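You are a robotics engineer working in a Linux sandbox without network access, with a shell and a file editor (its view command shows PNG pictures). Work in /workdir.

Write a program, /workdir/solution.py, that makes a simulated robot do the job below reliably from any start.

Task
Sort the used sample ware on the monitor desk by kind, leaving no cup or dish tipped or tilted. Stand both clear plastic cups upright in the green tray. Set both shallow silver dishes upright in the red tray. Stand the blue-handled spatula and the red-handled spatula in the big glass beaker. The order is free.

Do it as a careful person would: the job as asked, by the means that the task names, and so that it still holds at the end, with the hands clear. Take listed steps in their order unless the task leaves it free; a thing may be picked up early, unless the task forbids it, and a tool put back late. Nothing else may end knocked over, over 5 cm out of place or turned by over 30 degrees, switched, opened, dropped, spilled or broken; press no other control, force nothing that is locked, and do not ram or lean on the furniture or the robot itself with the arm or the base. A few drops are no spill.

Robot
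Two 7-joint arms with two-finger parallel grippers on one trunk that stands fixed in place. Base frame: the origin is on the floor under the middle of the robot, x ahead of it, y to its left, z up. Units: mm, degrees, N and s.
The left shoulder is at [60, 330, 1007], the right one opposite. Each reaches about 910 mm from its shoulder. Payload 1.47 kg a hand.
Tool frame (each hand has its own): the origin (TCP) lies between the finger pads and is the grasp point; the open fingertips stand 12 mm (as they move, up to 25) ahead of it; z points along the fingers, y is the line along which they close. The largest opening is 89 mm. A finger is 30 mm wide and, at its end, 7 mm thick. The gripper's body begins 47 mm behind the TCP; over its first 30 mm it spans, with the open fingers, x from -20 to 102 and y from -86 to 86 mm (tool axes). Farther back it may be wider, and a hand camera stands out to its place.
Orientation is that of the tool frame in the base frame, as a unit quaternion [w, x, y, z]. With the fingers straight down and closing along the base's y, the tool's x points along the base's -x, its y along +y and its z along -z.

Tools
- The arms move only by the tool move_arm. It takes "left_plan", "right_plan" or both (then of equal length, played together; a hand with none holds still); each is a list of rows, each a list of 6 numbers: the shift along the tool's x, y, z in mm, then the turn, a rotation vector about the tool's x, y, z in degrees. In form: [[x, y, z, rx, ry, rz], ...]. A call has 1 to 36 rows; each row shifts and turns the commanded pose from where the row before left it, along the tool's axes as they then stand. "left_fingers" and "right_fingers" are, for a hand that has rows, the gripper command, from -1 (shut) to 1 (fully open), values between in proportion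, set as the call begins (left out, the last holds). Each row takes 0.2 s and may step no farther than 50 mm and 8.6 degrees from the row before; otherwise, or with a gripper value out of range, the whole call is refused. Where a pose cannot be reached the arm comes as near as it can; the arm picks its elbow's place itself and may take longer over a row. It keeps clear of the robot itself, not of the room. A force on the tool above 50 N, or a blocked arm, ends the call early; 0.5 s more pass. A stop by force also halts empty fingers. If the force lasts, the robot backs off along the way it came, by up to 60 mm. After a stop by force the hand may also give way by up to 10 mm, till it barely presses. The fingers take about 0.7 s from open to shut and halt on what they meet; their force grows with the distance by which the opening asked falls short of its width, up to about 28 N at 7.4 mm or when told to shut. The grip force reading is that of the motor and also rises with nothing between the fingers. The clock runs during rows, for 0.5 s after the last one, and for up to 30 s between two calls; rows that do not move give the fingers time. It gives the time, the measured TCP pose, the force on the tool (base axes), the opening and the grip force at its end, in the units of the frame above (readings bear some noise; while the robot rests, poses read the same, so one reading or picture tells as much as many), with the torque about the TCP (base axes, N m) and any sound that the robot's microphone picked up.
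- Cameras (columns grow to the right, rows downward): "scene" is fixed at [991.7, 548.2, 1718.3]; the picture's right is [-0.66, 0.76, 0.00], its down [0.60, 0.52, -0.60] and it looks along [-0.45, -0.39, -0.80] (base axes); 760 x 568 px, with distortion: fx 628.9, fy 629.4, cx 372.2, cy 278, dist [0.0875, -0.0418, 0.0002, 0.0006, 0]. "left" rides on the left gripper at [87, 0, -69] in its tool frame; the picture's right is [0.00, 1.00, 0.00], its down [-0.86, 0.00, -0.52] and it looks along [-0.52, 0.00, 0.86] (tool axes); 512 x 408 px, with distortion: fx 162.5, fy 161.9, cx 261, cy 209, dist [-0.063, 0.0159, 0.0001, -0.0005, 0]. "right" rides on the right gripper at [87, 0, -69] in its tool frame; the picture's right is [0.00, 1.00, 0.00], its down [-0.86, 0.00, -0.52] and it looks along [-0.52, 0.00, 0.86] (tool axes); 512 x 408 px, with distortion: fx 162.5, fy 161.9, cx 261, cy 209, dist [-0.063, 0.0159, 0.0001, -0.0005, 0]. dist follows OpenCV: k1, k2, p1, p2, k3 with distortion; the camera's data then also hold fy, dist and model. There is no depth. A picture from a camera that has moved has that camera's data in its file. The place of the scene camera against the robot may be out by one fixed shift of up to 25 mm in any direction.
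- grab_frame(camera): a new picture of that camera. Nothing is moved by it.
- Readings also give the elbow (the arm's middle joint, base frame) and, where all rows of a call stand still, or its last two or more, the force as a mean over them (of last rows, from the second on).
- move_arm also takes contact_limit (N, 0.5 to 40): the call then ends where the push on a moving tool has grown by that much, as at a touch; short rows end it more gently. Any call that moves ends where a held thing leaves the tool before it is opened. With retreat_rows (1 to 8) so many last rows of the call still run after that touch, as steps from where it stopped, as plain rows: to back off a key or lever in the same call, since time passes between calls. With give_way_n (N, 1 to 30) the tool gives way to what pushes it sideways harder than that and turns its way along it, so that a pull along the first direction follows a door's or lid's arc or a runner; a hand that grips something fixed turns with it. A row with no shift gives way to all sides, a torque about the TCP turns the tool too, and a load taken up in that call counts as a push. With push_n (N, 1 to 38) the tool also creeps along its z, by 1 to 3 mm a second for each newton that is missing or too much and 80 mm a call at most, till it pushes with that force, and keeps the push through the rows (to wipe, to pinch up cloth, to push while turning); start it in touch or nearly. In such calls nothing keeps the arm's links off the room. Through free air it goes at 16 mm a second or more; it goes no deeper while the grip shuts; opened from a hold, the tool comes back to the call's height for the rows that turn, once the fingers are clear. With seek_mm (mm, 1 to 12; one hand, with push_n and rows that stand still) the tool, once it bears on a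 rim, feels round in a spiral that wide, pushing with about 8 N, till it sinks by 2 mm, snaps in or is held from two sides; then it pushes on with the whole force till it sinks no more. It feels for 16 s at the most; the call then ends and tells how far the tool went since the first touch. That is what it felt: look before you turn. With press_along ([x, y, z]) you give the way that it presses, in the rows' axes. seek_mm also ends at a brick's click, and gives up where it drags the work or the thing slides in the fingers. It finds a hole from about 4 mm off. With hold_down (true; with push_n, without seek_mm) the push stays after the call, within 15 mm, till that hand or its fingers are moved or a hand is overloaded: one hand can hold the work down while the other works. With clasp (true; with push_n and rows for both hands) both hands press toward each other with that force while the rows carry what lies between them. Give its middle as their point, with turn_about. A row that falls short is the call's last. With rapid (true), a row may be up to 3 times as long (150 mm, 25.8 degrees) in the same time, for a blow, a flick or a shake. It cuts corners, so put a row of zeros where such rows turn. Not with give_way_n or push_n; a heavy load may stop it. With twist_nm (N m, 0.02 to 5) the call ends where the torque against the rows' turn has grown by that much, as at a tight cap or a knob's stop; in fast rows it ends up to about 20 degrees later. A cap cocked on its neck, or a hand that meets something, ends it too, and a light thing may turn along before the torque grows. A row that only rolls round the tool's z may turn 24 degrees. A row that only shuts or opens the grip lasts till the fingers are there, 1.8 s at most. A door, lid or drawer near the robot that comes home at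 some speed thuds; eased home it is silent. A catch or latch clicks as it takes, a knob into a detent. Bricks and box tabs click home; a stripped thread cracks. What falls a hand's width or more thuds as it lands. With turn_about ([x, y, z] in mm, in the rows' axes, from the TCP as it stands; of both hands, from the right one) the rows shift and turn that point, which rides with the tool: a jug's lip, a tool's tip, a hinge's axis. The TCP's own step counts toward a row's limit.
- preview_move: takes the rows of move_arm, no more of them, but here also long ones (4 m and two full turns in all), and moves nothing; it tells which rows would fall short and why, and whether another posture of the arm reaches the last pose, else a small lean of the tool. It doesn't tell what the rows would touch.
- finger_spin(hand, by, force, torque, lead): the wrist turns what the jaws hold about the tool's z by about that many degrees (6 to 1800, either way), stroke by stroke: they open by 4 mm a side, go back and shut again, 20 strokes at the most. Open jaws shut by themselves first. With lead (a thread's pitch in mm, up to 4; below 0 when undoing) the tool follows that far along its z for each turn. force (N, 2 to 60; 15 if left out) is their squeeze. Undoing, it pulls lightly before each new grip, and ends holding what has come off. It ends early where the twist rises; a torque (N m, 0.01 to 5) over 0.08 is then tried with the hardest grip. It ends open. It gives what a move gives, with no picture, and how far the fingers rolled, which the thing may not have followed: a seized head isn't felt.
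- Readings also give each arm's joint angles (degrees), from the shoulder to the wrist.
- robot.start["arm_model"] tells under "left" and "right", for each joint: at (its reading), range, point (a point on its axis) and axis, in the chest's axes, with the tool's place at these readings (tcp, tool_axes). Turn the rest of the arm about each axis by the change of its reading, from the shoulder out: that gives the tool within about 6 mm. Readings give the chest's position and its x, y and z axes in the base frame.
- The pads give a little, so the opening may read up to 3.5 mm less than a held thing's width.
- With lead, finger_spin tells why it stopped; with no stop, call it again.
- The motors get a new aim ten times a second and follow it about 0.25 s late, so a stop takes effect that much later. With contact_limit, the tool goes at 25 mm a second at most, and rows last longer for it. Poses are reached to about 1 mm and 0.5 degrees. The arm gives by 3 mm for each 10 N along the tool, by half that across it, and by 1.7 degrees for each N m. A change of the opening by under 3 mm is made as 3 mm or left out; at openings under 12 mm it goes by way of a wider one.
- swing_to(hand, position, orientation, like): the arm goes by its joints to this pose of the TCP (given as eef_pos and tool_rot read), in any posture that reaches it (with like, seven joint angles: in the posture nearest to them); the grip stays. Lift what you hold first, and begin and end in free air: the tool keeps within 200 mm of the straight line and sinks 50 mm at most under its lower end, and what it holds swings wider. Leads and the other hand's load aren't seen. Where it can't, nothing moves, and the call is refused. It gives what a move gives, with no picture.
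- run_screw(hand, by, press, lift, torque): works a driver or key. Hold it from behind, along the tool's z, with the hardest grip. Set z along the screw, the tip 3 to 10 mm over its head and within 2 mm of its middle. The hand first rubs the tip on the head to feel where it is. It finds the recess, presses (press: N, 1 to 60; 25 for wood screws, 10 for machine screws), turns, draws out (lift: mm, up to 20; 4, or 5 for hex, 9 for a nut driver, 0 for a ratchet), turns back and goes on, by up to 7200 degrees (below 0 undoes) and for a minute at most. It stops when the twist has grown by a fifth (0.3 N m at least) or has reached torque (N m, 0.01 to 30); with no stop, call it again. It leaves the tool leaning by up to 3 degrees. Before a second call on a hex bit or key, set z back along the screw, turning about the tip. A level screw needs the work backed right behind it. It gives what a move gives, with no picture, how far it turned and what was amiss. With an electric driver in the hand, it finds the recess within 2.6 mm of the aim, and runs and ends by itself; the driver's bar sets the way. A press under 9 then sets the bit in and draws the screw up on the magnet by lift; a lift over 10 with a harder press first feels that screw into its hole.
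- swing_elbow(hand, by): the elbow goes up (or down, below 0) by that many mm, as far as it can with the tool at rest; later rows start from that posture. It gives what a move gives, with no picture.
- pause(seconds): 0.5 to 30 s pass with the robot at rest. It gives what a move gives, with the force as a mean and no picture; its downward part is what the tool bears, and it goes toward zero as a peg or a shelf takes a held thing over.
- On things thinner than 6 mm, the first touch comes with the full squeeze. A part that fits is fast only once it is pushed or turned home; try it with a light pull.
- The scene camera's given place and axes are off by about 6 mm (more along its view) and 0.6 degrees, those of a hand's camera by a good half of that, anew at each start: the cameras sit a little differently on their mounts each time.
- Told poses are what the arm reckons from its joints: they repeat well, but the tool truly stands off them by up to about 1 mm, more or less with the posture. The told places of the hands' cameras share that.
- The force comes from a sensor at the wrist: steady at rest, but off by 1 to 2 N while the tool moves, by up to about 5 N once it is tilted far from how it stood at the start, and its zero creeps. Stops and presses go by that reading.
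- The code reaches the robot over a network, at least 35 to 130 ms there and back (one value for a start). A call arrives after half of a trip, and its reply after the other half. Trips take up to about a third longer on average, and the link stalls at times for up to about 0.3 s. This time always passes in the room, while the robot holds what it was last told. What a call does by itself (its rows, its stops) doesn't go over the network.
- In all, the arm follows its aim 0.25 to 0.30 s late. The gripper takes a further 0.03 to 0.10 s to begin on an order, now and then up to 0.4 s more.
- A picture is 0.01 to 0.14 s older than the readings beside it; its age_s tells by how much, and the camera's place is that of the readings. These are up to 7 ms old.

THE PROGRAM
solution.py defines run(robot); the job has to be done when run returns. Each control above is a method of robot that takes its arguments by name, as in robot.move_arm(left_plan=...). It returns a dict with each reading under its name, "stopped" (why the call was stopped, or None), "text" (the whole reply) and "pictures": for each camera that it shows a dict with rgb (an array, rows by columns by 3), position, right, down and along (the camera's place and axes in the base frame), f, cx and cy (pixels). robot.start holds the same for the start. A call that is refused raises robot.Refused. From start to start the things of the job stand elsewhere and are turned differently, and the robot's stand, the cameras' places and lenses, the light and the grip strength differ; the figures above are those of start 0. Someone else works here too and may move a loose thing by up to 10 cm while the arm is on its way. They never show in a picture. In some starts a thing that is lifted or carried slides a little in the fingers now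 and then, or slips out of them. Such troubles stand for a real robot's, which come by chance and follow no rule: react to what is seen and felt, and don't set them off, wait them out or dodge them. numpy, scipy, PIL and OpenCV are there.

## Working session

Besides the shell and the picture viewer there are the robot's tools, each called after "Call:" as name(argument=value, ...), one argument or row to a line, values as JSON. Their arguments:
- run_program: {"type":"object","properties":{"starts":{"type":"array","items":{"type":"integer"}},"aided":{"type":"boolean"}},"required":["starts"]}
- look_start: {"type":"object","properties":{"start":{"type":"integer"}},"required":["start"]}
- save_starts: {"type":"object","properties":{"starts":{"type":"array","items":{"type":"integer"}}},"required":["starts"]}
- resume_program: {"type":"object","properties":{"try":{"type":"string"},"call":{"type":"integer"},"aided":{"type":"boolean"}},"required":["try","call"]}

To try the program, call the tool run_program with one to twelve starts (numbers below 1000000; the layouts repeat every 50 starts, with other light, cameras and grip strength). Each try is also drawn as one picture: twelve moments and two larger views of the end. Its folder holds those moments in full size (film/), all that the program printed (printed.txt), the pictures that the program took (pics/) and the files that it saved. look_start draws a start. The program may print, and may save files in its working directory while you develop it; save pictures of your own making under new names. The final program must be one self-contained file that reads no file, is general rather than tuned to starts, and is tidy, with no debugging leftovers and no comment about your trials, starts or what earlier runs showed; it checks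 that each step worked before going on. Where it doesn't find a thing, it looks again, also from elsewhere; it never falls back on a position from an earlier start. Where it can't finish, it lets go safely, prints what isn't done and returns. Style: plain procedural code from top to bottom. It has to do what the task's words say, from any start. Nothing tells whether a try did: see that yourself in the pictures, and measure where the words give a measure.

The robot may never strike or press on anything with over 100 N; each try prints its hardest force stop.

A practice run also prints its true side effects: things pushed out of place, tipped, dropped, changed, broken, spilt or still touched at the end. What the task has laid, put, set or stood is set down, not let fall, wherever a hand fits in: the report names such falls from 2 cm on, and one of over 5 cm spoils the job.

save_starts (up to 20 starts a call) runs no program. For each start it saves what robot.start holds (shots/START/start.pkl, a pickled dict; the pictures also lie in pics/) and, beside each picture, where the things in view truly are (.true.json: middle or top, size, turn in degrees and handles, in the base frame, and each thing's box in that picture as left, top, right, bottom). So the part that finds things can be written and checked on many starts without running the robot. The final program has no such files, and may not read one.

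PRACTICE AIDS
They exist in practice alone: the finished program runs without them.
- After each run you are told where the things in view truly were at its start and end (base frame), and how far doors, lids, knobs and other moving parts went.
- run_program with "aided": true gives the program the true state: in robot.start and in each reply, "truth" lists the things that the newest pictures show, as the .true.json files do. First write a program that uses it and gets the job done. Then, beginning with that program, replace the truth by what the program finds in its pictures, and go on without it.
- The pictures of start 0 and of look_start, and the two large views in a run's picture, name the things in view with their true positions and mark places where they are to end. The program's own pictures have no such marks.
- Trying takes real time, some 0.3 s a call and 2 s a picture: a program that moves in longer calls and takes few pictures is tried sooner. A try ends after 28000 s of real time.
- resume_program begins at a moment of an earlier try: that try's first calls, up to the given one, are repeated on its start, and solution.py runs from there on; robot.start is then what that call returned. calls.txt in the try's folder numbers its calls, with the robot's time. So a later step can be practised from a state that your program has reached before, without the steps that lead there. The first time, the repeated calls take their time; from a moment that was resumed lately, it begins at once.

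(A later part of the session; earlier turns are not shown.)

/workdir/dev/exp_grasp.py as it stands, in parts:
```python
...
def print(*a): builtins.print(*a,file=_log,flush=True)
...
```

Call:
run_program(
  starts=[1,2,3,4,5,6,7,8,9,10,11,12],
  aided=true,
)

```text
start 1: the program ran to its end; ended at 282 s after 180 calls; force stops 0; side effects: none; picture: runs/010_start1/film.png
truly, at the start (base frame, mm): tall sample cup middle [607.0, -31.0, 828.0], turned -85.0 degrees; passed tray top [678.0, 356.0, 788.0], turned -133.0 degrees; sample cup middle [614.0, 43.0, 821.0], turned 3.0 degrees; weighing dish middle [520.0, 50.0, 793.0], turned -90.0 degrees; rejected tray top [526.0, -411.0, 788.0], turned -47.0 degrees; weighing dish middle [710.0, -230.0, 793.0], turned -90.0 degrees; lab spatula middle [516.0, -220.0, 791.0], turned -28.0 degrees; mixing beaker middle [748.0, 10.0, 831.0], turned 156.0 degrees; lab spatula middle [504.0, -105.0, 791.0], turned 148.0 degrees
truly, at the end (base frame, mm): tall sample cup middle [645.0, 332.0, 831.0], turned -86.0 degrees; passed tray top [678.0, 356.0, 788.0], turned -133.0 degrees; sample cup middle [697.0, 404.0, 824.0], turned 66.0 degrees; weighing dish middle [506.0, -370.0, 795.0], turned -79.0 degrees; rejected tray top [526.0, -411.0, 788.0], turned -47.0 degrees; weighing dish middle [546.0, -455.0, 795.0], turned -167.0 degrees; lab spatula middle [756.0, 18.0, 855.0], turned -113.0 degrees; mixing beaker middle [748.0, 10.0, 831.0], turned 156.0 degrees; lab spatula middle [756.0, 2.0, 855.0], turned 151.0 degrees; rejected tray middle [526.0, -411.0, 796.0], turned -47.0 degrees
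truly, parts that move: die plug knob slides from 0 (shut) to 35 (open) mm: 0 at the start, 0 to 0 on the way, 0 at the end; computer power button slides from 0 (shut) to 4 (open) mm: -0 at the start, -0 to -0 on the way, -0 at the end; melt flow tester start button slides from 0 (shut) to 4 (open) mm: -0 at the start, -0 to -0 on the way, -0 at the end; melt flow tester heat button slides from 0 (shut) to 4 (open) mm: -0 at the start, -0 to -0 on the way, -0 at the end; near chair seat turns from 0 (shut) to 360 (open) degrees: -0 at the start, -0 to -0 on the way, -0 at the end; left desk outlet switch turns from 0 (shut) to 24 (open) degrees: 24 at the start, 24 to 24 on the way, 24 at the end
All the ware is sorted.

start 2: the program ran to its end; ended at 355 s after 213 calls; force stops 0; side effects: none; picture: runs/010_start2/film.png
truly, at the start (base frame, mm): tall sample cup middle [592.0, 47.0, 828.0], turned 70.0 degrees; passed tray top [634.0, 415.0, 788.0], turned -179.0 degrees; sample cup middle [612.0, 202.0, 821.0], turned 152.0 degrees; weighing dish middle [481.0, 190.0, 793.0], turned 176.0 degrees; rejected tray top [500.0, -356.0, 788.0], turned -85.0 degrees; weighing dish middle [710.0, -130.0, 793.0], turned -90.0 degrees; lab spatula middle [530.0, 30.0, 791.0], turned -90.0 degrees; mixing beaker middle [767.0, 45.0, 831.0], turned -87.0 degrees; lab spatula middle [637.0, -29.0, 791.0], turned -164.0 degrees
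truly, at the end (base frame, mm): tall sample cup middle [672.0, 426.0, 831.0], turned 71.0 degrees; passed tray top [634.0, 415.0, 788.0], turned -179.0 degrees; sample cup middle [597.0, 407.0, 824.0], turned 151.0 degrees; weighing dish middle [511.0, -310.0, 795.0], turned 177.0 degrees; rejected tray top [500.0, -356.0, 788.0], turned -85.0 degrees; weighing dish middle [490.0, -402.0, 795.0], turned 30.0 degrees; lab spatula middle [778.0, 49.0, 855.0], turned -178.0 degrees; mixing beaker middle [767.0, 45.0, 831.0], turned -87.0 degrees; lab spatula middle [766.0, 56.0, 855.0], turned -102.0 degrees; melt flow tester start button middle [569.0, -692.0, 847.0], slid to -0.0 (shut 0.0, open 4.0); rejected tray middle [500.0, -356.0, 796.0], turned -85.0 degrees; melt flow tester heat button middle [569.0, -726.0, 847.0], slid to -0.0 (shut 0.0, open 4.0); melt flow tester purge button middle [569.0, -760.0, 847.0], slid to -0.0 (shut 0.0, open 4.0)
truly, parts that move: die plug knob slides from 0 (shut) to 35 (open) mm: 0 at the start, 0 to 0 on the way, 0 at the end; melt flow tester start button slides from 0 (shut) to 4 (open) mm: -0 at the start, -0 to -0 on the way, -0 at the end; melt flow tester heat button slides from 0 (shut) to 4 (open) mm: -0 at the start, -0 to -0 on the way, -0 at the end; melt flow tester purge button slides from 0 (shut) to 4 (open) mm: -0 at the start, -0 to -0 on the way, -0 at the end; computer power button slides from 0 (shut) to 4 (open) mm: -0 at the start, -0 to -0 on the way, -0 at the end; melt flow tester cut button slides from 0 (shut) to 4 (open) mm: -0 at the start, -0 to -0 on the way, -0 at the end; melt flow tester power switch turns from 0 (shut) to 24 (open) degrees: -0 at the start, -0 to -0 on the way, -0 at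 the end; near chair seat turns from 0 (shut) to 360 (open) degrees: -0 at the start, -0 to -0 on the way, -0 at the end
All the ware is sorted.

start 3: the program ran to its end; ended at 285 s after 177 calls; force stops 0; side effects: none; picture: runs/010_start3/film.png
truly, at the start (base frame, mm): tall sample cup middle [674.0, 53.0, 828.0], turned -166.0 degrees; passed tray top [620.0, 504.0, 788.0], turned -15.0 degrees; sample cup middle [662.0, 225.0, 821.0], turned -132.0 degrees; weighing dish middle [501.0, 177.0, 793.0], turned 5.0 degrees; rejected tray top [517.0, -292.0, 788.0], turned -95.0 degrees; weighing dish middle [710.0, -130.0, 793.0], turned -90.0 degrees; lab spatula middle [568.0, -78.0, 791.0], turned -178.0 degrees; mixing beaker middle [756.0, 187.0, 831.0], turned 96.0 degrees; lab spatula middle [587.0, 86.0, 791.0], turned 104.0 degrees; rejected tray middle [517.0, -292.0, 796.0], turned -95.0 degrees
truly, at the end (base frame, mm): tall sample cup middle [580.0, 505.0, 831.0], turned -166.0 degrees; passed tray top [620.0, 504.0, 788.0], turned -15.0 degrees; sample cup middle [658.0, 501.0, 824.0], turned -133.0 degrees; weighing dish middle [506.0, -245.0, 795.0], turned 5.0 degrees; rejected tray top [517.0, -292.0, 788.0], turned -95.0 degrees; weighing dish middle [503.0, -338.0, 795.0], turned 46.0 degrees; lab spatula middle [767.0, 191.0, 855.0], turned -138.0 degrees; mixing beaker middle [756.0, 187.0, 831.0], turned 96.0 degrees; lab spatula middle [758.0, 176.0, 854.0], turned 114.0 degrees; melt flow tester start button middle [569.0, -692.0, 847.0], slid to -0.0 (shut 0.0, open 4.0); melt flow tester heat button middle [569.0, -726.0, 847.0], slid to -0.0 (shut 0.0, open 4.0); melt flow tester purge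 button middle [569.0, -760.0, 847.0], slid to -0.0 (shut 0.0, open 4.0)
truly, parts that move: die plug knob slides from 0 (shut) to 35 (open) mm: 0 at the start, 0 to 0 on the way, 0 at the end; melt flow tester start button slides from 0 (shut) to 4 (open) mm: -0 at the start, -0 to -0 on the way, -0 at the end; melt flow tester heat button slides from 0 (shut) to 4 (open) mm: -0 at the start, -0 to -0 on the way, -0 at the end; melt flow tester purge button slides from 0 (shut) to 4 (open) mm: -0 at the start, -0 to -0 on the way, -0 at the end; computer power button slides from 0 (shut) to 4 (open) mm: -0 at the start, -0 to -0 on the way, -0 at the end; melt flow tester cut button slides from 0 (shut) to 4 (open) mm: -0 at the start, -0 to -0 on the way, -0 at the end; melt flow tester power switch turns from 0 (shut) to 24 (open) degrees: -0 at the start, -0 to -0 on the way, -0 at the end; near chair seat turns from 0 (shut) to 360 (open) degrees: -0 at the start, -0 to -0 on the way, -0 at the end
All the ware is sorted.

start 4: the program ran to its end; ended at 281 s after 183 calls; force stops 0; side effects: none; picture: runs/010_start4/film.png
truly, at the start (base frame, mm): tall sample cup middle [626.0, -75.0, 828.0], turned 173.0 degrees; passed tray top [588.0, 415.0, 788.0], turned 147.0 degrees; sample cup middle [629.0, 87.0, 821.0], turned -154.0 degrees; weighing dish middle [526.0, 62.0, 793.0], turned -2.0 degrees; rejected tray top [653.0, -399.0, 788.0], turned -162.0 degrees; weighing dish middle [710.0, -230.0, 793.0], turned -90.0 degrees; lab spatula middle [518.0, -54.0, 791.0], turned -26.0 degrees; mixing beaker middle [740.0, 233.0, 831.0], turned 134.0 degrees; lab spatula middle [530.0, -150.0, 791.0], turned 0.0 degrees
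truly, at the end (base frame, mm): tall sample cup middle [626.0, 401.0, 831.0], turned 173.0 degrees; passed tray top [588.0, 415.0, 788.0], turned 147.0 degrees; sample cup middle [554.0, 432.0, 824.0], turned -138.0 degrees; weighing dish middle [692.0, -371.0, 795.0], turned -76.0 degrees; rejected tray top [653.0, -399.0, 788.0], turned -162.0 degrees; weighing dish middle [614.0, -425.0, 795.0], turned -135.0 degrees; lab spatula middle [750.0, 238.0, 855.0], turned -136.0 degrees; mixing beaker middle [740.0, 233.0, 831.0], turned 134.0 degrees; lab spatula middle [742.0, 222.0, 854.0], turned 115.0 degrees; passed tray middle [588.0, 415.0, 796.0], turned 147.0 degrees
truly, parts that move: computer power button slides from 0 (shut) to 4 (open) mm: -0 at the start, -0 to -0 on the way, -0 at the end; melt flow tester start button slides from 0 (shut) to 4 (open) mm: -0 at the start, -0 to -0 on the way, -0 at the end; melt flow tester heat button slides from 0 (shut) to 4 (open) mm: -0 at the start, -0 to -0 on the way, -0 at the end; near chair seat turns from 0 (shut) to 360 (open) degrees: -0 at the start, -0 to -0 on the way, -0 at the end; far chair seat turns from 0 (shut) to 360 (open) degrees: -0 at the start, -0 to -0 on the way, -0 at the end; left desk outlet switch turns from 0 (shut) to 24 (open) degrees: 24 at the start, 24 to 24 on the way, 24 at the end; die plug knob slides from 0 (shut) to 35 (open) mm: 0 at the start, 0 to 0 on the way, 0 at the end
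All the ware is sorted.

start 5: the program ran to its end; ended at 303 s after 196 calls; force stops 0; side effects: none; picture: runs/010_start5/film.png
truly, at the start (base frame, mm): tall sample cup middle [636.0, 43.0, 828.0], turned 23.0 degrees; passed tray top [581.0, 458.0, 788.0], turned -139.0 degrees; sample cup middle [674.0, 176.0, 821.0], turned 1.0 degrees; weighing dish middle [525.0, 211.0, 793.0], turned 90.0 degrees; rejected tray top [585.0, -369.0, 788.0], turned -179.0 degrees; weighing dish middle [710.0, -130.0, 793.0], turned -90.0 degrees; lab spatula middle [528.0, 5.0, 791.0], turned 52.0 degrees; mixing beaker middle [777.0, 381.0, 831.0], turned -98.0 degrees; lab spatula middle [524.0, -129.0, 791.0], turned 39.0 degrees; passed tray middle [581.0, 458.0, 796.0], turned -139.0 degrees
truly, at the end (base frame, mm): tall sample cup middle [604.0, 490.0, 831.0], turned 23.0 degrees; passed tray top [581.0, 458.0, 788.0], turned -139.0 degrees; sample cup middle [558.0, 429.0, 824.0], turned 60.0 degrees; weighing dish middle [541.0, -356.0, 795.0], turned 153.0 degrees; rejected tray top [585.0, -369.0, 788.0], turned -179.0 degrees; weighing dish middle [633.0, -380.0, 795.0], turned -120.0 degrees; lab spatula middle [782.0, 371.0, 854.0], turned 101.0 degrees; mixing beaker middle [777.0, 381.0, 831.0], turned -98.0 degrees; lab spatula middle [782.0, 391.0, 855.0], turned -126.0 degrees; melt flow tester start button middle [569.0, -692.0, 847.0], slid to -0.0 (shut 0.0, open 4.0); melt flow tester heat button middle [569.0, -726.0, 847.0], slid to -0.0 (shut 0.0, open 4.0); passed tray middle [581.0, 458.0, 796.0], turned -139.0 degrees
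truly, parts that move: die plug knob slides from 0 (shut) to 35 (open) mm: 0 at the start, 0 to 0 on the way, 0 at the end; melt flow tester start button slides from 0 (shut) to 4 (open) mm: -0 at the start, -0 to -0 on the way, -0 at the end; melt flow tester heat button slides from 0 (shut) to 4 (open) mm: -0 at the start, -0 to -0 on the way, -0 at the end; melt flow tester purge button slides from 0 (shut) to 4 (open) mm: -0 at the start, -0 to -0 on the way, -0 at the end; computer power button slides from 0 (shut) to 4 (open) mm: -0 at the start, -0 to -0 on the way, -0 at the end; melt flow tester cut button slides from 0 (shut) to 4 (open) mm: -0 at the start, -0 to -0 on the way, -0 at the end; melt flow tester power switch turns from 0 (shut) to 24 (open) degrees: -0 at the start, -0 to -0 on the way, -0 at the end; near chair seat turns from 0 (shut) to 360 (open) degrees: -0 at the start, -0 to -0 on the way, -0 at the end
All the ware is sorted.

start 6: the program ran to its end; ended at 745 s after 458 calls; force stops 0; side effects: cup spare tipped; picture: runs/010_start6/film.png
truly, at the start (base frame, mm): tall sample cup middle [554.0, -36.0, 828.0], turned 18.0 degrees; passed tray top [529.0, 380.0, 788.0], turned 98.0 degrees; sample cup middle [673.0, 76.0, 821.0], turned -62.0 degrees; weighing dish middle [520.0, 150.0, 793.0], turned -90.0 degrees; rejected tray top [598.0, -367.0, 788.0], turned -75.0 degrees; weighing dish middle [710.0, -130.0, 793.0], turned -90.0 degrees; lab spatula middle [529.0, 50.0, 791.0], turned -165.0 degrees; mixing beaker middle [743.0, 380.0, 831.0], turned -18.0 degrees; lab spatula middle [539.0, -119.0, 791.0], turned 157.0 degrees
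truly, at the end (base frame, mm): tall sample cup middle [538.0, 366.0, 831.0], turned 18.0 degrees; passed tray top [523.0, 404.0, 788.0], turned 100.0 degrees; sample cup middle [539.0, 273.0, 806.0], turned 129.0 degrees; weighing dish middle [573.0, -328.0, 795.0], turned -32.0 degrees; rejected tray top [598.0, -367.0, 788.0], turned -75.0 degrees; weighing dish middle [593.0, -418.0, 795.0], turned 179.0 degrees; lab spatula middle [755.0, 378.0, 855.0], turned -175.0 degrees; mixing beaker middle [743.0, 380.0, 831.0], turned -18.0 degrees; lab spatula middle [743.0, 368.0, 856.0], turned 115.0 degrees; die plug knob middle [713.0, -644.0, 1052.0], slid to 0.0 (shut 0.0, open 35.0); melt flow tester start button middle [569.0, -692.0, 847.0], slid to -0.0 (shut 0.0, open 4.0); passed tray middle [523.0, 404.0, 796.0], turned 100.0 degrees; melt flow tester heat button middle [569.0, -726.0, 847.0], slid to -0.0 (shut 0.0, open 4.0); melt flow tester purge button middle [569.0, -760.0, 847.0], slid to -0.0 (shut 0.0, open 4.0)
truly, parts that move: die plug knob slides from 0 (shut) to 35 (open) mm: 0 at the start, 0 to 0 on the way, 0 at the end; melt flow tester start button slides from 0 (shut) to 4 (open) mm: -0 at the start, -0 to -0 on the way, -0 at the end; melt flow tester heat button slides from 0 (shut) to 4 (open) mm: -0 at the start, -0 to -0 on the way, -0 at the end; melt flow tester purge button slides from 0 (shut) to 4 (open) mm: -0 at the start, -0 to -0 on the way, -0 at the end; computer power button slides from 0 (shut) to 4 (open) mm: -0 at the start, -0 to -0 on the way, -0 at the end; melt flow tester cut button slides from 0 (shut) to 4 (open) mm: -0 at the start, -0 to -0 on the way, -0 at the end; near chair seat turns from 0 (shut)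 to 360 (open) degrees: -0 at the start, -0 to -0 on the way, -0 at the end
Not done: short cup

start 7: the program ran to its end; ended at 284 s after 182 calls; force stops 0; side effects: none; picture: runs/010_start7/film.png
truly, at the start (base frame, mm): tall sample cup middle [673.0, 10.0, 828.0], turned -90.0 degrees; passed tray top [547.0, 382.0, 788.0], turned 177.0 degrees; sample cup middle [655.0, 158.0, 821.0], turned -70.0 degrees; weighing dish middle [564.0, 210.0, 793.0], turned -4.0 degrees; rejected tray top [666.0, -310.0, 788.0], turned 86.0 degrees; weighing dish middle [710.0, -130.0, 793.0], turned -90.0 degrees; lab spatula middle [549.0, 34.0, 791.0], turned 176.0 degrees; mixing beaker middle [715.0, 348.0, 831.0], turned -166.0 degrees; lab spatula middle [540.0, -79.0, 791.0], turned 33.0 degrees; melt flow tester start button middle [569.0, -692.0, 847.0], slid to -0.0 (shut 0.0, open 4.0); melt flow tester heat button middle [569.0, -726.0, 847.0], slid to -0.0 (shut 0.0, open 4.0); melt flow tester purge button middle [569.0, -760.0, 847.0], slid to -0.0 (shut 0.0, open 4.0); melt flow tester cut button middle [569.0, -794.0, 847.0], slid to -0.0 (shut 0.0, open 4.0); melt flow tester power switch middle [568.0, -827.0, 846.0], turned to -0.0 degrees (shut 0.0, open 24.0); passed tray middle [547.0, 382.0, 796.0], turned 177.0 degrees
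truly, at the end (base frame, mm): tall sample cup middle [587.0, 389.0, 831.0], turned -91.0 degrees; passed tray top [547.0, 382.0, 788.0], turned 177.0 degrees; sample cup middle [509.0, 380.0, 824.0], turned -56.0 degrees; weighing dish middle [684.0, -267.0, 795.0], turned -18.0 degrees; rejected tray top [666.0, -310.0, 788.0], turned 86.0 degrees; weighing dish middle [679.0, -360.0, 795.0], turned -89.0 degrees; lab spatula middle [721.0, 338.0, 855.0], turned 105.0 degrees; mixing beaker middle [715.0, 348.0, 831.0], turned -166.0 degrees; lab spatula middle [722.0, 356.0, 854.0], turned -147.0 degrees; melt flow tester start button middle [569.0, -692.0, 847.0], slid to -0.0 (shut 0.0, open 4.0); melt flow tester heat button middle [569.0, -726.0, 847.0], slid to -0.0 (shut 0.0, open 4.0); passed tray middle [547.0, 382.0, 796.0], turned 177.0 degrees; melt flow tester purge button middle [569.0, -760.0, 847.0], slid to -0.0 (shut 0.0, open 4.0)
truly, parts that move: melt flow tester start button slides from 0 (shut) to 4 (open) mm: -0 at the start, -0 to -0 on the way, -0 at the end; melt flow tester heat button slides from 0 (shut) to 4 (open) mm: -0 at the start, -0 to -0 on the way, -0 at the end; melt flow tester purge button slides from 0 (shut) to 4 (open) mm: -0 at the start, -0 to -0 on the way, -0 at the end; melt flow tester cut button slides from 0 (shut) to 4 (open) mm: -0 at the start, -0 to -0 on the way, -0 at the end; melt flow tester power switch turns from 0 (shut) to 24 (open) degrees: -0 at the start, -0 to -0 on the way, -0 at the end; computer power button slides from 0 (shut) to 4 (open) mm: -0 at the start, -0 to -0 on the way, -0 at the end; near chair seat turns from 0 (shut) to 360 (open) degrees: -0 at the start, -0 to -0 on the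 way, -0 at the end; die plug knob slides from 0 (shut) to 35 (open) mm: 0 at the start, 0 to 0 on the way, 0 at the end
All the ware is sorted.

start 8: the program ran to its end; ended at 320 s after 200 calls; force stops 0; side effects: none; picture: runs/010_start8/film.png
truly, at the start (base frame, mm): tall sample cup middle [663.0, 126.0, 828.0], turned 91.0 degrees; passed tray top [570.0, 548.0, 788.0], turned 163.0 degrees; sample cup middle [674.0, 192.0, 821.0], turned 57.0 degrees; weighing dish middle [520.0, 150.0, 793.0], turned -90.0 degrees; rejected tray top [663.0, -372.0, 788.0], turned -90.0 degrees; weighing dish middle [710.0, -130.0, 793.0], turned -90.0 degrees; lab spatula middle [530.0, 30.0, 791.0], turned -90.0 degrees; mixing beaker middle [770.0, 268.0, 831.0], turned -66.0 degrees; lab spatula middle [458.0, -104.0, 791.0], turned 100.0 degrees
truly, at the end (base frame, mm): tall sample cup middle [610.0, 545.0, 831.0], turned 106.0 degrees; passed tray top [570.0, 548.0, 788.0], turned 163.0 degrees; sample cup middle [533.0, 552.0, 824.0], turned 160.0 degrees; weighing dish middle [679.0, -415.0, 795.0], turned -120.0 degrees; rejected tray top [663.0, -372.0, 788.0], turned -90.0 degrees; weighing dish middle [670.0, -322.0, 795.0], turned -120.0 degrees; lab spatula middle [778.0, 276.0, 855.0], turned -119.0 degrees; mixing beaker middle [770.0, 268.0, 831.0], turned -66.0 degrees; lab spatula middle [775.0, 258.0, 854.0], turned 132.0 degrees; die plug knob middle [713.0, -644.0, 1052.0], slid to 0.0 (shut 0.0, open 35.0); melt flow tester start button middle [569.0, -692.0, 847.0], slid to -0.0 (shut 0.0, open 4.0); passed tray middle [570.0, 548.0, 796.0], turned 163.0 degrees; melt flow tester heat button middle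 [569.0, -726.0, 847.0], slid to -0.0 (shut 0.0, open 4.0); melt flow tester purge button middle [569.0, -760.0, 847.0], slid to -0.0 (shut 0.0, open 4.0)
truly, parts that move: die plug knob slides from 0 (shut) to 35 (open) mm: 0 at the start, 0 to 0 on the way, 0 at the end; melt flow tester start button slides from 0 (shut) to 4 (open) mm: -0 at the start, -0 to -0 on the way, -0 at the end; melt flow tester heat button slides from 0 (shut) to 4 (open) mm: -0 at the start, -0 to -0 on the way, -0 at the end; melt flow tester purge button slides from 0 (shut) to 4 (open) mm: -0 at the start, -0 to -0 on the way, -0 at the end; computer power button slides from 0 (shut) to 4 (open) mm: -0 at the start, -0 to -0 on the way, -0 at the end; melt flow tester cut button slides from 0 (shut) to 4 (open) mm: -0 at the start, -0 to -0 on the way, -0 at the end; far chair seat turns from 0 (shut) to 360 (open) degrees: -0 at the start, -0 to -0 on the way, -0 at the end; near chair seat turns from 0 (shut) to 360 (open) degrees: -0 at the start, -0 to -0 on the way, -0 at the end
All the ware is sorted.

start 9: the program ran to its end; ended at 294 s after 178 calls; force stops 0; side effects: none; picture: runs/010_start9/film.png
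truly, at the start (base frame, mm): tall sample cup middle [601.0, -72.0, 828.0], turned -61.0 degrees; passed tray top [620.0, 384.0, 788.0], turned -16.0 degrees; sample cup middle [679.0, 24.0, 821.0], turned -30.0 degrees; weighing dish middle [520.0, 100.0, 793.0], turned -90.0 degrees; rejected tray top [499.0, -361.0, 788.0], turned 85.0 degrees; weighing dish middle [710.0, -180.0, 793.0], turned -90.0 degrees; lab spatula middle [541.0, -212.0, 791.0], turned -4.0 degrees; mixing beaker middle [480.0, 199.0, 831.0], turned -94.0 degrees; lab spatula middle [486.0, -93.0, 791.0], turned -102.0 degrees; rejected tray middle [499.0, -361.0, 796.0], turned 85.0 degrees
truly, at the end (base frame, mm): tall sample cup middle [581.0, 387.0, 831.0], turned -61.0 degrees; passed tray top [620.0, 384.0, 788.0], turned -16.0 degrees; sample cup middle [657.0, 380.0, 824.0], turned 0.0 degrees; weighing dish middle [490.0, -317.0, 795.0], turned -91.0 degrees; rejected tray top [499.0, -361.0, 788.0], turned 85.0 degrees; weighing dish middle [478.0, -408.0, 795.0], turned 150.0 degrees; lab spatula middle [474.0, 208.0, 854.0], turned -75.0 degrees; mixing beaker middle [480.0, 199.0, 831.0], turned -94.0 degrees; lab spatula middle [476.0, 188.0, 855.0], turned 61.0 degrees; rejected tray middle [499.0, -361.0, 796.0], turned 85.0 degrees; melt flow tester start button middle [569.0, -742.0, 847.0], slid to -0.0 (shut 0.0, open 4.0)
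truly, parts that move: die plug knob slides from 0 (shut) to 35 (open) mm: 0 at the start, 0 to 0 on the way, 0 at the end; melt flow tester start button slides from 0 (shut) to 4 (open) mm: -0 at the start, -0 to -0 on the way, -0 at the end; computer power button slides from 0 (shut) to 4 (open) mm: -0 at the start, -0 to -0 on the way, -0 at the end; melt flow tester heat button slides from 0 (shut) to 4 (open) mm: -0 at the start, -0 to -0 on the way, -0 at the end; melt flow tester purge button slides from 0 (shut) to 4 (open) mm: -0 at the start, -0 to -0 on the way, -0 at the end; near chair seat turns from 0 (shut) to 360 (open) degrees: -0 at the start, -0 to -0 on the way, -0 at the end
All the ware is sorted.

start 10: the program ran to its end; ended at 285 s after 179 calls; force stops 0; side effects: none; picture: runs/010_start10/film.png
truly, at the start (base frame, mm): tall sample cup middle [678.0, -134.0, 828.0], turned 11.0 degrees; passed tray top [636.0, 397.0, 788.0], turned -107.0 degrees; sample cup middle [625.0, 65.0, 821.0], turned -150.0 degrees; weighing dish middle [520.0, 50.0, 793.0], turned -90.0 degrees; rejected tray top [627.0, -384.0, 788.0], turned 165.0 degrees; weighing dish middle [710.0, -230.0, 793.0], turned -90.0 degrees; lab spatula middle [532.0, -36.0, 791.0], turned 11.0 degrees; mixing beaker middle [690.0, 205.0, 831.0], turned -150.0 degrees; lab spatula middle [558.0, -126.0, 791.0], turned -147.0 degrees
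truly, at the end (base frame, mm): tall sample cup middle [615.0, 362.0, 831.0], turned 2.0 degrees; passed tray top [636.0, 397.0, 788.0], turned -107.0 degrees; sample cup middle [648.0, 433.0, 824.0], turned -77.0 degrees; weighing dish middle [666.0, -409.0, 795.0], turned -76.0 degrees; rejected tray top [627.0, -384.0, 788.0], turned 165.0 degrees; weighing dish middle [584.0, -357.0, 795.0], turned -43.0 degrees; lab spatula middle [700.0, 211.0, 855.0], turned -131.0 degrees; mixing beaker middle [690.0, 205.0, 831.0], turned -150.0 degrees; lab spatula middle [696.0, 196.0, 855.0], turned 145.0 degrees; die plug knob middle [712.0, -744.0, 1052.0], slid to 0.0 (shut 0.0, open 35.0)
truly, parts that move: die plug knob slides from 0 (shut) to 35 (open) mm: 0 at the start, 0 to 0 on the way, 0 at the end; computer power button slides from 0 (shut) to 4 (open) mm: -0 at the start, -0 to -0 on the way, -0 at the end; melt flow tester start button slides from 0 (shut) to 4 (open) mm: -0 at the start, -0 to -0 on the way, -0 at the end; melt flow tester heat button slides from 0 (shut) to 4 (open) mm: -0 at the start, -0 to -0 on the way, -0 at the end; near chair seat turns from 0 (shut) to 360 (open) degrees: -0 at the start, -0 to -0 on the way, -0 at the end
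All the ware is sorted.

start 11: the program ran to its end; ended at 293 s after 184 calls; force stops 0; side effects: none; picture: runs/010_start11/film.png
truly, at the start (base frame, mm): tall sample cup middle [659.0, -45.0, 828.0], turned 117.0 degrees; passed tray top [534.0, 343.0, 788.0], turned -25.0 degrees; sample cup middle [628.0, 175.0, 821.0], turned -165.0 degrees; weighing dish middle [520.0, 150.0, 793.0], turned -90.0 degrees; rejected tray top [673.0, -331.0, 788.0], turned 111.0 degrees; weighing dish middle [710.0, -130.0, 793.0], turned -90.0 degrees; lab spatula middle [559.0, 46.0, 791.0], turned 25.0 degrees; mixing beaker middle [730.0, 343.0, 831.0], turned -103.0 degrees; lab spatula middle [530.0, -50.0, 791.0], turned 0.0 degrees; passed tray middle [534.0, 343.0, 796.0], turned -25.0 degrees
truly, at the end (base frame, mm): tall sample cup middle [565.0, 318.0, 831.0], turned 117.0 degrees; passed tray top [534.0, 343.0, 788.0], turned -25.0 degrees; sample cup middle [503.0, 366.0, 824.0], turned -164.0 degrees; weighing dish middle [672.0, -284.0, 795.0], turned -91.0 degrees; rejected tray top [673.0, -331.0, 788.0], turned 111.0 degrees; weighing dish middle [706.0, -373.0, 795.0], turned -62.0 degrees; lab spatula middle [741.0, 337.0, 855.0], turned 128.0 degrees; mixing beaker middle [730.0, 343.0, 831.0], turned -103.0 degrees; lab spatula middle [735.0, 352.0, 854.0], turned -120.0 degrees; die plug knob middle [713.0, -644.0, 1052.0], slid to 0.0 (shut 0.0, open 35.0); melt flow tester start button middle [569.0, -692.0, 847.0], slid to -0.0 (shut 0.0, open 4.0); melt flow tester heat button middle [569.0, -726.0, 847.0], slid to -0.0 (shut 0.0, open 4.0); passed tray middle [534.0, 343.0, 796.0], turned -25.0 degrees
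truly, parts that move: die plug knob slides from 0 (shut) to 35 (open) mm: 0 at the start, 0 to 0 on the way, 0 at the end; melt flow tester start button slides from 0 (shut) to 4 (open) mm: -0 at the start, -0 to -0 on the way, -0 at the end; melt flow tester heat button slides from 0 (shut) to 4 (open) mm: -0 at the start, -0 to -0 on the way, -0 at the end; computer power button slides from 0 (shut) to 4 (open) mm: -0 at the start, -0 to -0 on the way, -0 at the end; melt flow tester purge button slides from 0 (shut) to 4 (open) mm: -0 at the start, -0 to -0 on the way, -0 at the end; melt flow tester cut button slides from 0 (shut) to 4 (open) mm: -0 at the start, -0 to -0 on the way, -0 at the end; melt flow tester power switch turns from 0 (shut) to 24 (open) degrees: -0 at the start, -0 to -0 on the way, -0 at the end; near chair seat turns from 0 (shut) to 360 (open) degrees: -0 at the start, -0 to -0 on the way, -0 at the end
All the ware is sorted.

start 12: the program ran to its end; ended at 300 s after 179 calls; force stops 0; side effects: none; picture: runs/010_start12/film.png
truly, at the start (base frame, mm): tall sample cup middle [541.0, -51.0, 828.0], turned 173.0 degrees; passed tray top [587.0, 445.0, 788.0], turned -2.0 degrees; sample cup middle [672.0, 129.0, 821.0], turned 33.0 degrees; weighing dish middle [520.0, 100.0, 793.0], turned -90.0 degrees; rejected tray top [585.0, -425.0, 788.0], turned 88.0 degrees; weighing dish middle [710.0, -180.0, 793.0], turned -90.0 degrees; lab spatula middle [519.0, -207.0, 791.0], turned 125.0 degrees; mixing beaker middle [707.0, 225.0, 831.0], turned 106.0 degrees; lab spatula middle [637.0, -11.0, 791.0], turned -82.0 degrees
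truly, at the end (base frame, mm): tall sample cup middle [625.0, 435.0, 831.0], turned 171.0 degrees; passed tray top [587.0, 445.0, 788.0], turned -2.0 degrees; sample cup middle [550.0, 454.0, 824.0], turned 4.0 degrees; weighing dish middle [599.0, -471.0, 795.0], turned -105.0 degrees; rejected tray top [585.0, -425.0, 788.0], turned 88.0 degrees; weighing dish middle [574.0, -377.0, 795.0], turned 139.0 degrees; lab spatula middle [717.0, 229.0, 854.0], turned -127.0 degrees; mixing beaker middle [708.0, 223.0, 831.0], turned 108.0 degrees; lab spatula middle [710.0, 212.0, 855.0], turned 119.0 degrees; melt flow tester start button middle [569.0, -742.0, 847.0], slid to -0.0 (shut 0.0, open 4.0); passed tray middle [587.0, 445.0, 796.0], turned -2.0 degrees; rejected tray middle [585.0, -425.0, 796.0], turned 88.0 degrees
truly, parts that move: die plug knob slides from 0 (shut) to 35 (open) mm: 0 at the start, 0 to 0 on the way, 0 at the end; melt flow tester start button slides from 0 (shut) to 4 (open) mm: -0 at the start, -0 to -0 on the way, -0 at the end; computer power button slides from 0 (shut) to 4 (open) mm: -0 at the start, -0 to -0 on the way, -0 at the end; melt flow tester heat button slides from 0 (shut) to 4 (open) mm: -0 at the start, -0 to -0 on the way, -0 at the end; melt flow tester purge button slides from 0 (shut) to 4 (open) mm: -0 at the start, -0 to -0 on the way, -0 at the end; near chair seat turns from 0 (shut) to 360 (open) degrees: -0 at the start, -0 to -0 on the way, -0 at the end; far chair seat turns from 0 (shut) to 360 (open) degrees: -0 at the start, -0 to -0 on the way, -0 at the end
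All the ware is sorted.
```

```bash
cd /workdir; for s in 1 2 3 4 5 6 7 8 9 10 11 12; do echo "== $s"; grep -n 'False (\|None (\|REFUSED\|home=False\|STOP\|Trace\|heard\|sound' runs/010_start$s/log.txt | grep -v 'changed by as much' | cut -c1-220; done
```

```text
== 1
== 2
164: #122 t202 move l [530, 85, 854]  gap 0.0 STOP 2 (left hand): the held thing left the tool; the commanded pose is now F[0.4, 0.4, -0.3] spat(535,30,791 y-89 t0)
168:< put left red spatula True home=False (0s)
198:< plan_pick blue spatula True None (2s)
228:< put right blue spatula False home=False (1s)
== 3
== 4
== 5
101:< take first dish False (0s)
108:< take first dish False (0s)
== 6
75:  #59 t100 move l [591, 259, 965] [5, 8, -1, 110, 9, 56, -54] gap 38.9 STOP 20 (left hand): the held thing left the tool; the commanded pose is no F[0.3, 0.4, -0.1] heard: thud cup(559,219,812 y-140 t77)
76: < carry left short cup True None (1s)
80:< put left short cup True home=False (1s)
81:< plan_pick short cup True None (1s)
82:< plan_pick short cup False None (1s)
164:  #121 t196 move l [583, 64, 853] [21, 42, 2, 74, 11, 80, 34] gap 0.0 STOP 1 (left hand): the held thing left the tool; the commanded pose is now F[0.7, 0.3, 0.3] spat(528,66,791 y-163 t0)
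165: < carry left red spatula True None (1s)
169:< put left red spatula True home=False (1s)
188: < carry left red spatula True None (1s)
204:< plan_pick blue spatula True None (5s)
235:< put right blue spatula False home=False (1s)
308:< take short cup False (0s)
321:< take short cup False (0s)
334:< take short cup False (0s)
375:< take short cup False (0s)
388:< take short cup False (0s)
401:< take short cup False (0s)
442:< take short cup False (0s)
455:< take short cup False (0s)
468:< take short cup False (0s)
509:< take short cup False (0s)
522:< take short cup False (0s)
530:< take short cup False (0s)
554:< plan_pick short cup True None (1s)
555:< plan_pick short cup False None (1s)
== 7
== 8
68:< take short cup False (0s)
207:  #152 t251 move l [674, 100, 925] [-2, 24, 19, 106, 56, 29, -93] gap 0.0 STOP 19 (left hand): the held thing left the tool; the commanded pose is no F[-0.3, 0.3, -0.2] spat(666,162,792 y144 t1)
208: < carry left blue spatula True None (1s)
212:< put left blue spatula True home=False (1s)
== 9
== 10
== 11
== 12
```

```bash
cd /workdir; p(){ echo "== $1"; sed -n "$2p" runs/010_start$1/log.txt | grep -v ' pic [0-9]* [a-z]* $' | sed 's/; the commanded pose.* F\[/ F[/' | cut -c1-190; }; p 6 68,83; p 6 160,170; p 6 182,196; p 6 296,322;  p 2 160,168; p 5 94,120; p 8 60,72; p 8 203,212
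```

```text
== 6
 #55 t92 move l [674, 76, 845]  gap 78.5  
 #56 t94 move l [674, 76, 845]  gap 43.9  
< take short cup True (0s)
> put left short cup True
 #57 t95 move l [673, 76, 884]  gap 43.9  cup(672,76,859 y-62 t0)
 > carry left short cup True
  #59 t100 move l [591, 259, 965] [5, 8, -1, 110, 9, 56, -54] gap 38.9 STOP 20 (left hand): the held thing left the tool F[0.3, 0.4, -0.1] heard: thud cup(559,219,812 y-140 t77)
 < carry left short cup True None (1s)
 #60 t102 move l [591, 259, 965]  gap 67.6  cup(545,207,806 y-136 t87) dish(518,147,793 y-90 t0)
 #61 t104 move l [579, 275, 1073]  gap 67.6  
< put left short cup True home=False (1s)
< plan_pick short cup True None (1s)
< plan_pick short cup False None (1s)
< plan_pick first dish True right cost 11.6 z [  8.9  33.  -94. ] x [ 96.6 -25.9   0. ] hover [ 40.  15.  -1. 112.  19.  38.  41.] (3s)
== 6
> put left red spatula True
 #119 t195 move l [582, 64, 852]  gap 12.4  spat(532,52,796 y-165 t9)
  #120 pic 32 left spat(531,57,800 y-164 t11)
 > carry left red spatula True
  #121 t196 move l [583, 64, 853] [21, 42, 2, 74, 11, 80, 34] gap 0.0 STOP 1 (left hand): the held thing left the tool F[0.7, 0.3, 0.3] spat(528,66,791 y-163 t0)
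 < carry left red spatula True None (1s)
 #122 t197 move l [583, 64, 852]  gap 30.0  
 #123 t199 move l [618, 74, 957]  gap 30.0  
< put left red spatula True home=False (1s)
< plan_pick red spatula True left cost 12.8 z [-32.7 -10.  -94. ] x [ 89.9  27.5 -34.2] hover [19. 46. -0. 56. 12. 94. 34.] (5s)
== 6
> put left red spatula True
 #134 t214 move l [581, 83, 853]  gap 13.9  spat(527,66,828 y-163 t0)
 > carry left red spatula True
  #136 t220 move l [711, 299, 966] [18, 18, -15, 106, -15, 28, 34] gap 13.9  cup(561,231,806 y-92 t87) spat(696,295,906 y-163 t52)
 < carry left red spatula True None (1s)
 > carry left red spatula True
  #139 t222 move l [711, 300, 967]  gap 13.9  
  #141 t226 move l [746, 381, 1031] [20, 17, -28, 110, -32, 5, 44] gap 13.9  spat(751,383,970 y-162 t72)
 < carry left red spatula True [729.7 376.  790.6] (1s)
 > set_down left red spatula
== 6
 #217 t361 swin l [508, 390, 1045] [-5, 6, 8, 97, -19, 93, 52] gap 30.0  
 #218 t364 swin l [558, 129, 892] [36, 37, 2, 83, -36, 91, 136] gap 30.0  
 #219 t366 move l [558, 129, 892]  gap 77.5  
 #220 t366 move l [557, 129, 892]  gap 77.5  
 #222 t368 move l [560, 176, 846]  gap 77.5  
 #224 t369 move l [559, 177, 844]  gap 77.5  
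 #225 t371 move l [560, 206, 814]  gap 77.5  
 #226 t372 move l [560, 206, 815]  gap 68.4  cup(559,232,806 y-96 t87)
 #227 t374 move l [560, 206, 814]  gap 78.0  cup(558,234,806 y-92 t87)
 #228 t376 move l [557, 128, 892]  gap 78.0  
< take short cup False (0s)
< plan_pick short cup True left cost 10.8 z [  2.5  70.7 -70.7] x [ 2.5 70.7 70.7] hover [ 35.  37.   3.  83. -37.  91. 136.] (6s)
> take short cup
 #229 t383 move l [558, 129, 892]  gap 78.0  
 #230 t383 move l [557, 130, 892]  gap 78.0  
 #232 t386 move l [557, 177, 846]  gap 78.0  
 #234 t386 move l [556, 181, 843]  gap 78.0  
 #235 t389 move l [558, 210, 814]  gap 78.0  
 #236 t390 move l [558, 210, 815]  gap 68.4  
 #237 t392 move l [558, 210, 815]  gap 78.0  cup(557,236,806 y-91 t87)
 #238 t394 move l [555, 132, 892]  gap 78.0  
< take short cup False (0s)
< plan_pick short cup True left cost 10.4 z [  2.5  70.7 -70.7] x [ 2.5 70.7 70.7] hover [ 35.  36.   3.  85. -37.  90. 136.] (6s)
== 2
 #120 t199 move l [530, 85, 815]  gap 36.0  
 #121 t201 move l [530, 85, 816]  gap 13.9  
< take red spatula True (0s)
> put left red spatula True
 #122 t202 move l [530, 85, 854]  gap 0.0 STOP 2 (left hand): the held thing left the tool F[0.4, 0.4, -0.3] spat(535,30,791 y-89 t0)
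 #123 t204 move l [530, 85, 854]  gap 29.9  
 #124 t206 move l [530, 123, 957]  gap 29.9  
< put left red spatula True home=False (0s)
== 5
 #72 t113 move r [547, 128, 918]  gap 21.6  
 #74 t114 move r [542, 149, 857]  gap 21.6  
 #76 t115 move r [541, 150, 854]  gap 21.6  dish(521,192,793 y90 t0)
 #77 t117 move r [538, 160, 829]  gap 21.6 STOP 8 (right hand): the force on the tool changed by as much as was asked; F[-0.6, 0.0, 1.1] dish(510,139,797 y94 t6)
 #78 t119 move r [548, 123, 932]  gap 21.6  dish(509,138,793 y94 t0)
< take first dish False (0s)
< plan_pick first dish True right cost 11.1 z [ -8.9  33.  -94. ] x [96.6 25.9  0. ] hover [38. 36. -0. 78. 22. 60. 13.] (4s)
> take first dish
 #79 t124 move r [548, 123, 932]  gap 21.6  
 #80 t125 move r [548, 128, 918]  gap 21.6  
 #82 t126 move r [548, 128, 918]  gap 21.6  
< take first dish False (0s)
< plan_pick first dish True right cost 10.8 z [ -8.9  33.  -94. ] x [96.6 25.9  0. ] hover [35. 24. -1. 96. 24. 56.  5.] (4s)
> take first dish
 #83 t130 swin r [531, 55, 918] [32, 24, 2, 96, 22, 55, 6] gap 21.6  
 #84 t132 move r [531, 55, 918]  gap 21.6  
 #85 t132 move r [531, 55, 918]  gap 21.6  
 #87 t134 move r [525, 76, 857]  gap 21.6  
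 #89 t134 move r [525, 77, 854]  gap 21.6  
 #90 t137 move r [522, 91, 815]  gap 21.6  
 #91 t138 move r [522, 91, 815]  gap 6.0  dish(510,136,794 y93 t2)
< take first dish True (0s)
== 8
> take short cup
 #48 t82 swin l [655, 192, 953] [14, 21, 0, 95, -3, 54, 15] gap 59.5  
 #49 t84 move l [655, 192, 953]  gap 77.6  
 #50 t85 move l [654, 192, 953]  gap 77.6  
 #52 t86 move l [667, 192, 890]  gap 77.6  cup(623,232,821 y55 t0)
 #54 t87 move l [655, 192, 954]  gap 77.6  
< take short cup False (0s)
< plan_pick short cup True left cost 7.7 z [ 12.3  12.3 -98.5] x [69.6 69.6 17.4] hover [ 13.  14.   1. 103. -10.  58.  65.] (6s)
> take short cup
 #55 t95 swin l [609, 218, 953] [14, 14, 0, 103, -10, 58, 65] gap 77.6  
 #56 t96 move l [609, 218, 953]  gap 77.6  
== 8
> put left blue spatula True
 #150 t245 move l [466, -151, 850]  gap 14.1  spat(457,-104,829 y100 t0)
 > carry left blue spatula True
  #152 t251 move l [674, 100, 925] [-2, 24, 19, 106, 56, 29, -93] gap 0.0 STOP 19 (left hand): the held thing left the tool F[-0.3, 0.3, -0.2] spat(666,162,792 y144 t1)
 < carry left blue spatula True None (1s)
 #153 t252 move l [674, 100, 925]  gap 30.1  
 #154 t254 move l [636, 169, 1002]  gap 30.1  
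< put left blue spatula True home=False (1s)
```

```bash
cd /workdir; cat > /tmp/sl.py <<'E'
import re,sys,numpy as np,glob
for f in sorted(glob.glob(sys.argv[1]+'/log.txt')):
    on=False
    for l in open(f):
        if l.startswith('> put'): on=True;name=' '.join(l.split()[3:5]);o=[];k={'tall cup':'tall','short cup':'cup'}.get(name,'dish' if 'dish' in name else 'spat')
        elif l.startswith('< put'):
            on=False;d=[x[0] for x in o]
            if o and (max(d)-min(d)>2.5 or (k!='spat' and max(x[1] for x in o)>3)): print(f[5:-8],name,o)
        elif on and ' move ' in l:
            p=np.array(eval(re.search(r'\[.*?\]',l)[0]));m=re.search(k+r'\((-?\d+),(-?\d+),(\d+) y(-?\d+) t(\d+)',l)
            if m: o.append((round(np.linalg.norm(p-np.array(m.groups()[:3],float))),int(m[5]),float(re.search(r'gap (\S+)',l)[1])))
            if 'changed by' in l or 'left the' in l: on=None
E
python /tmp/sl.py 'runs/010_*' | cut -c1-200; grep -h "set_down" -A2 runs/010_start*/log.txt | grep -c "changed by"; grep -h "< take.*True" -B1 runs/010_start*/log.txt | grep -o "gap [0-9.]*" | sort -k2 -n | uniq -c | awk '{printf "%s:%s ",$3,$1}'
```

```text
010_start1 short cup [(23, 1, 44.1), (20, 1, 43.5), (20, 0, 43.5), (20, 0, 43.5)]
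010_start1 blue spatula [(59, 0, 14.1), (60, 41, 14.1), (60, 72, 14.1), (70, 57, 14.1)]
010_start11 blue spatula [(52, 0, 14.1), (51, 46, 14.1), (52, 72, 14.1), (62, 58, 14.1)]
010_start12 tall cup [(31, 0, 36.3), (26, 0, 36.0), (26, 0, 36.0), (26, 0, 36.0)]
010_start12 second dish [(51, 1, 5.6), (55, 9, 5.3), (55, 6, 4.3), (54, 5, 4.3), (54, 4, 4.3)]
010_start12 blue spatula [(69, 0, 13.9), (71, 54, 13.9), (71, 74, 13.9), (81, 57, 13.9)]
010_start2 blue spatula [(45, 0, 13.9), (48, 2, 13.9), (46, 0, 13.9)]
010_start2 blue spatula [(52, 0, 13.9), (52, 36, 13.9), (51, 72, 13.9), (61, 56, 13.9)]
010_start5 blue spatula [(58, 1, 13.9), (59, 52, 13.9), (58, 72, 13.9), (70, 56, 13.9)]
010_start6 short cup [(25, 0, 43.9), (161, 77, 38.9)]
010_start6 red spatula [(76, 9, 12.4), (83, 0, 0.0)]
010_start6 blue spatula [(54, 3, 13.9), (56, 55, 13.9), (55, 76, 13.9), (62, 71, 13.9)]
010_start7 blue spatula [(58, 0, 13.9), (59, 46, 13.9), (58, 72, 13.9), (70, 56, 13.9)]
010_start8 blue spatula [(52, 0, 14.1), (147, 1, 0.0)]
010_start9 blue spatula [(69, 0, 13.9), (68, 52, 13.9), (68, 72, 13.9), (80, 56, 13.9)]
72
5.1:4 5.4:1 5.5:1 5.6:2 6.0:1 6.2:1 6.3:2 6.5:2 6.7:1 6.8:2 7.1:1 7.2:2 7.3:2 7.4:1 7.5:1 13.9:18 14.0:4 14.1:7 36.3:1 36.5:1 36.9:1 37.1:1 37.2:2 37.3:1 37.4:1 37.6:2 37.7:1 38.0:1 43.5:1 43.9:1 44.1:1 44.7:1 44.8:1 44.9:3 45.1:1 45.2:1 45.3:1 45.5:1 
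```

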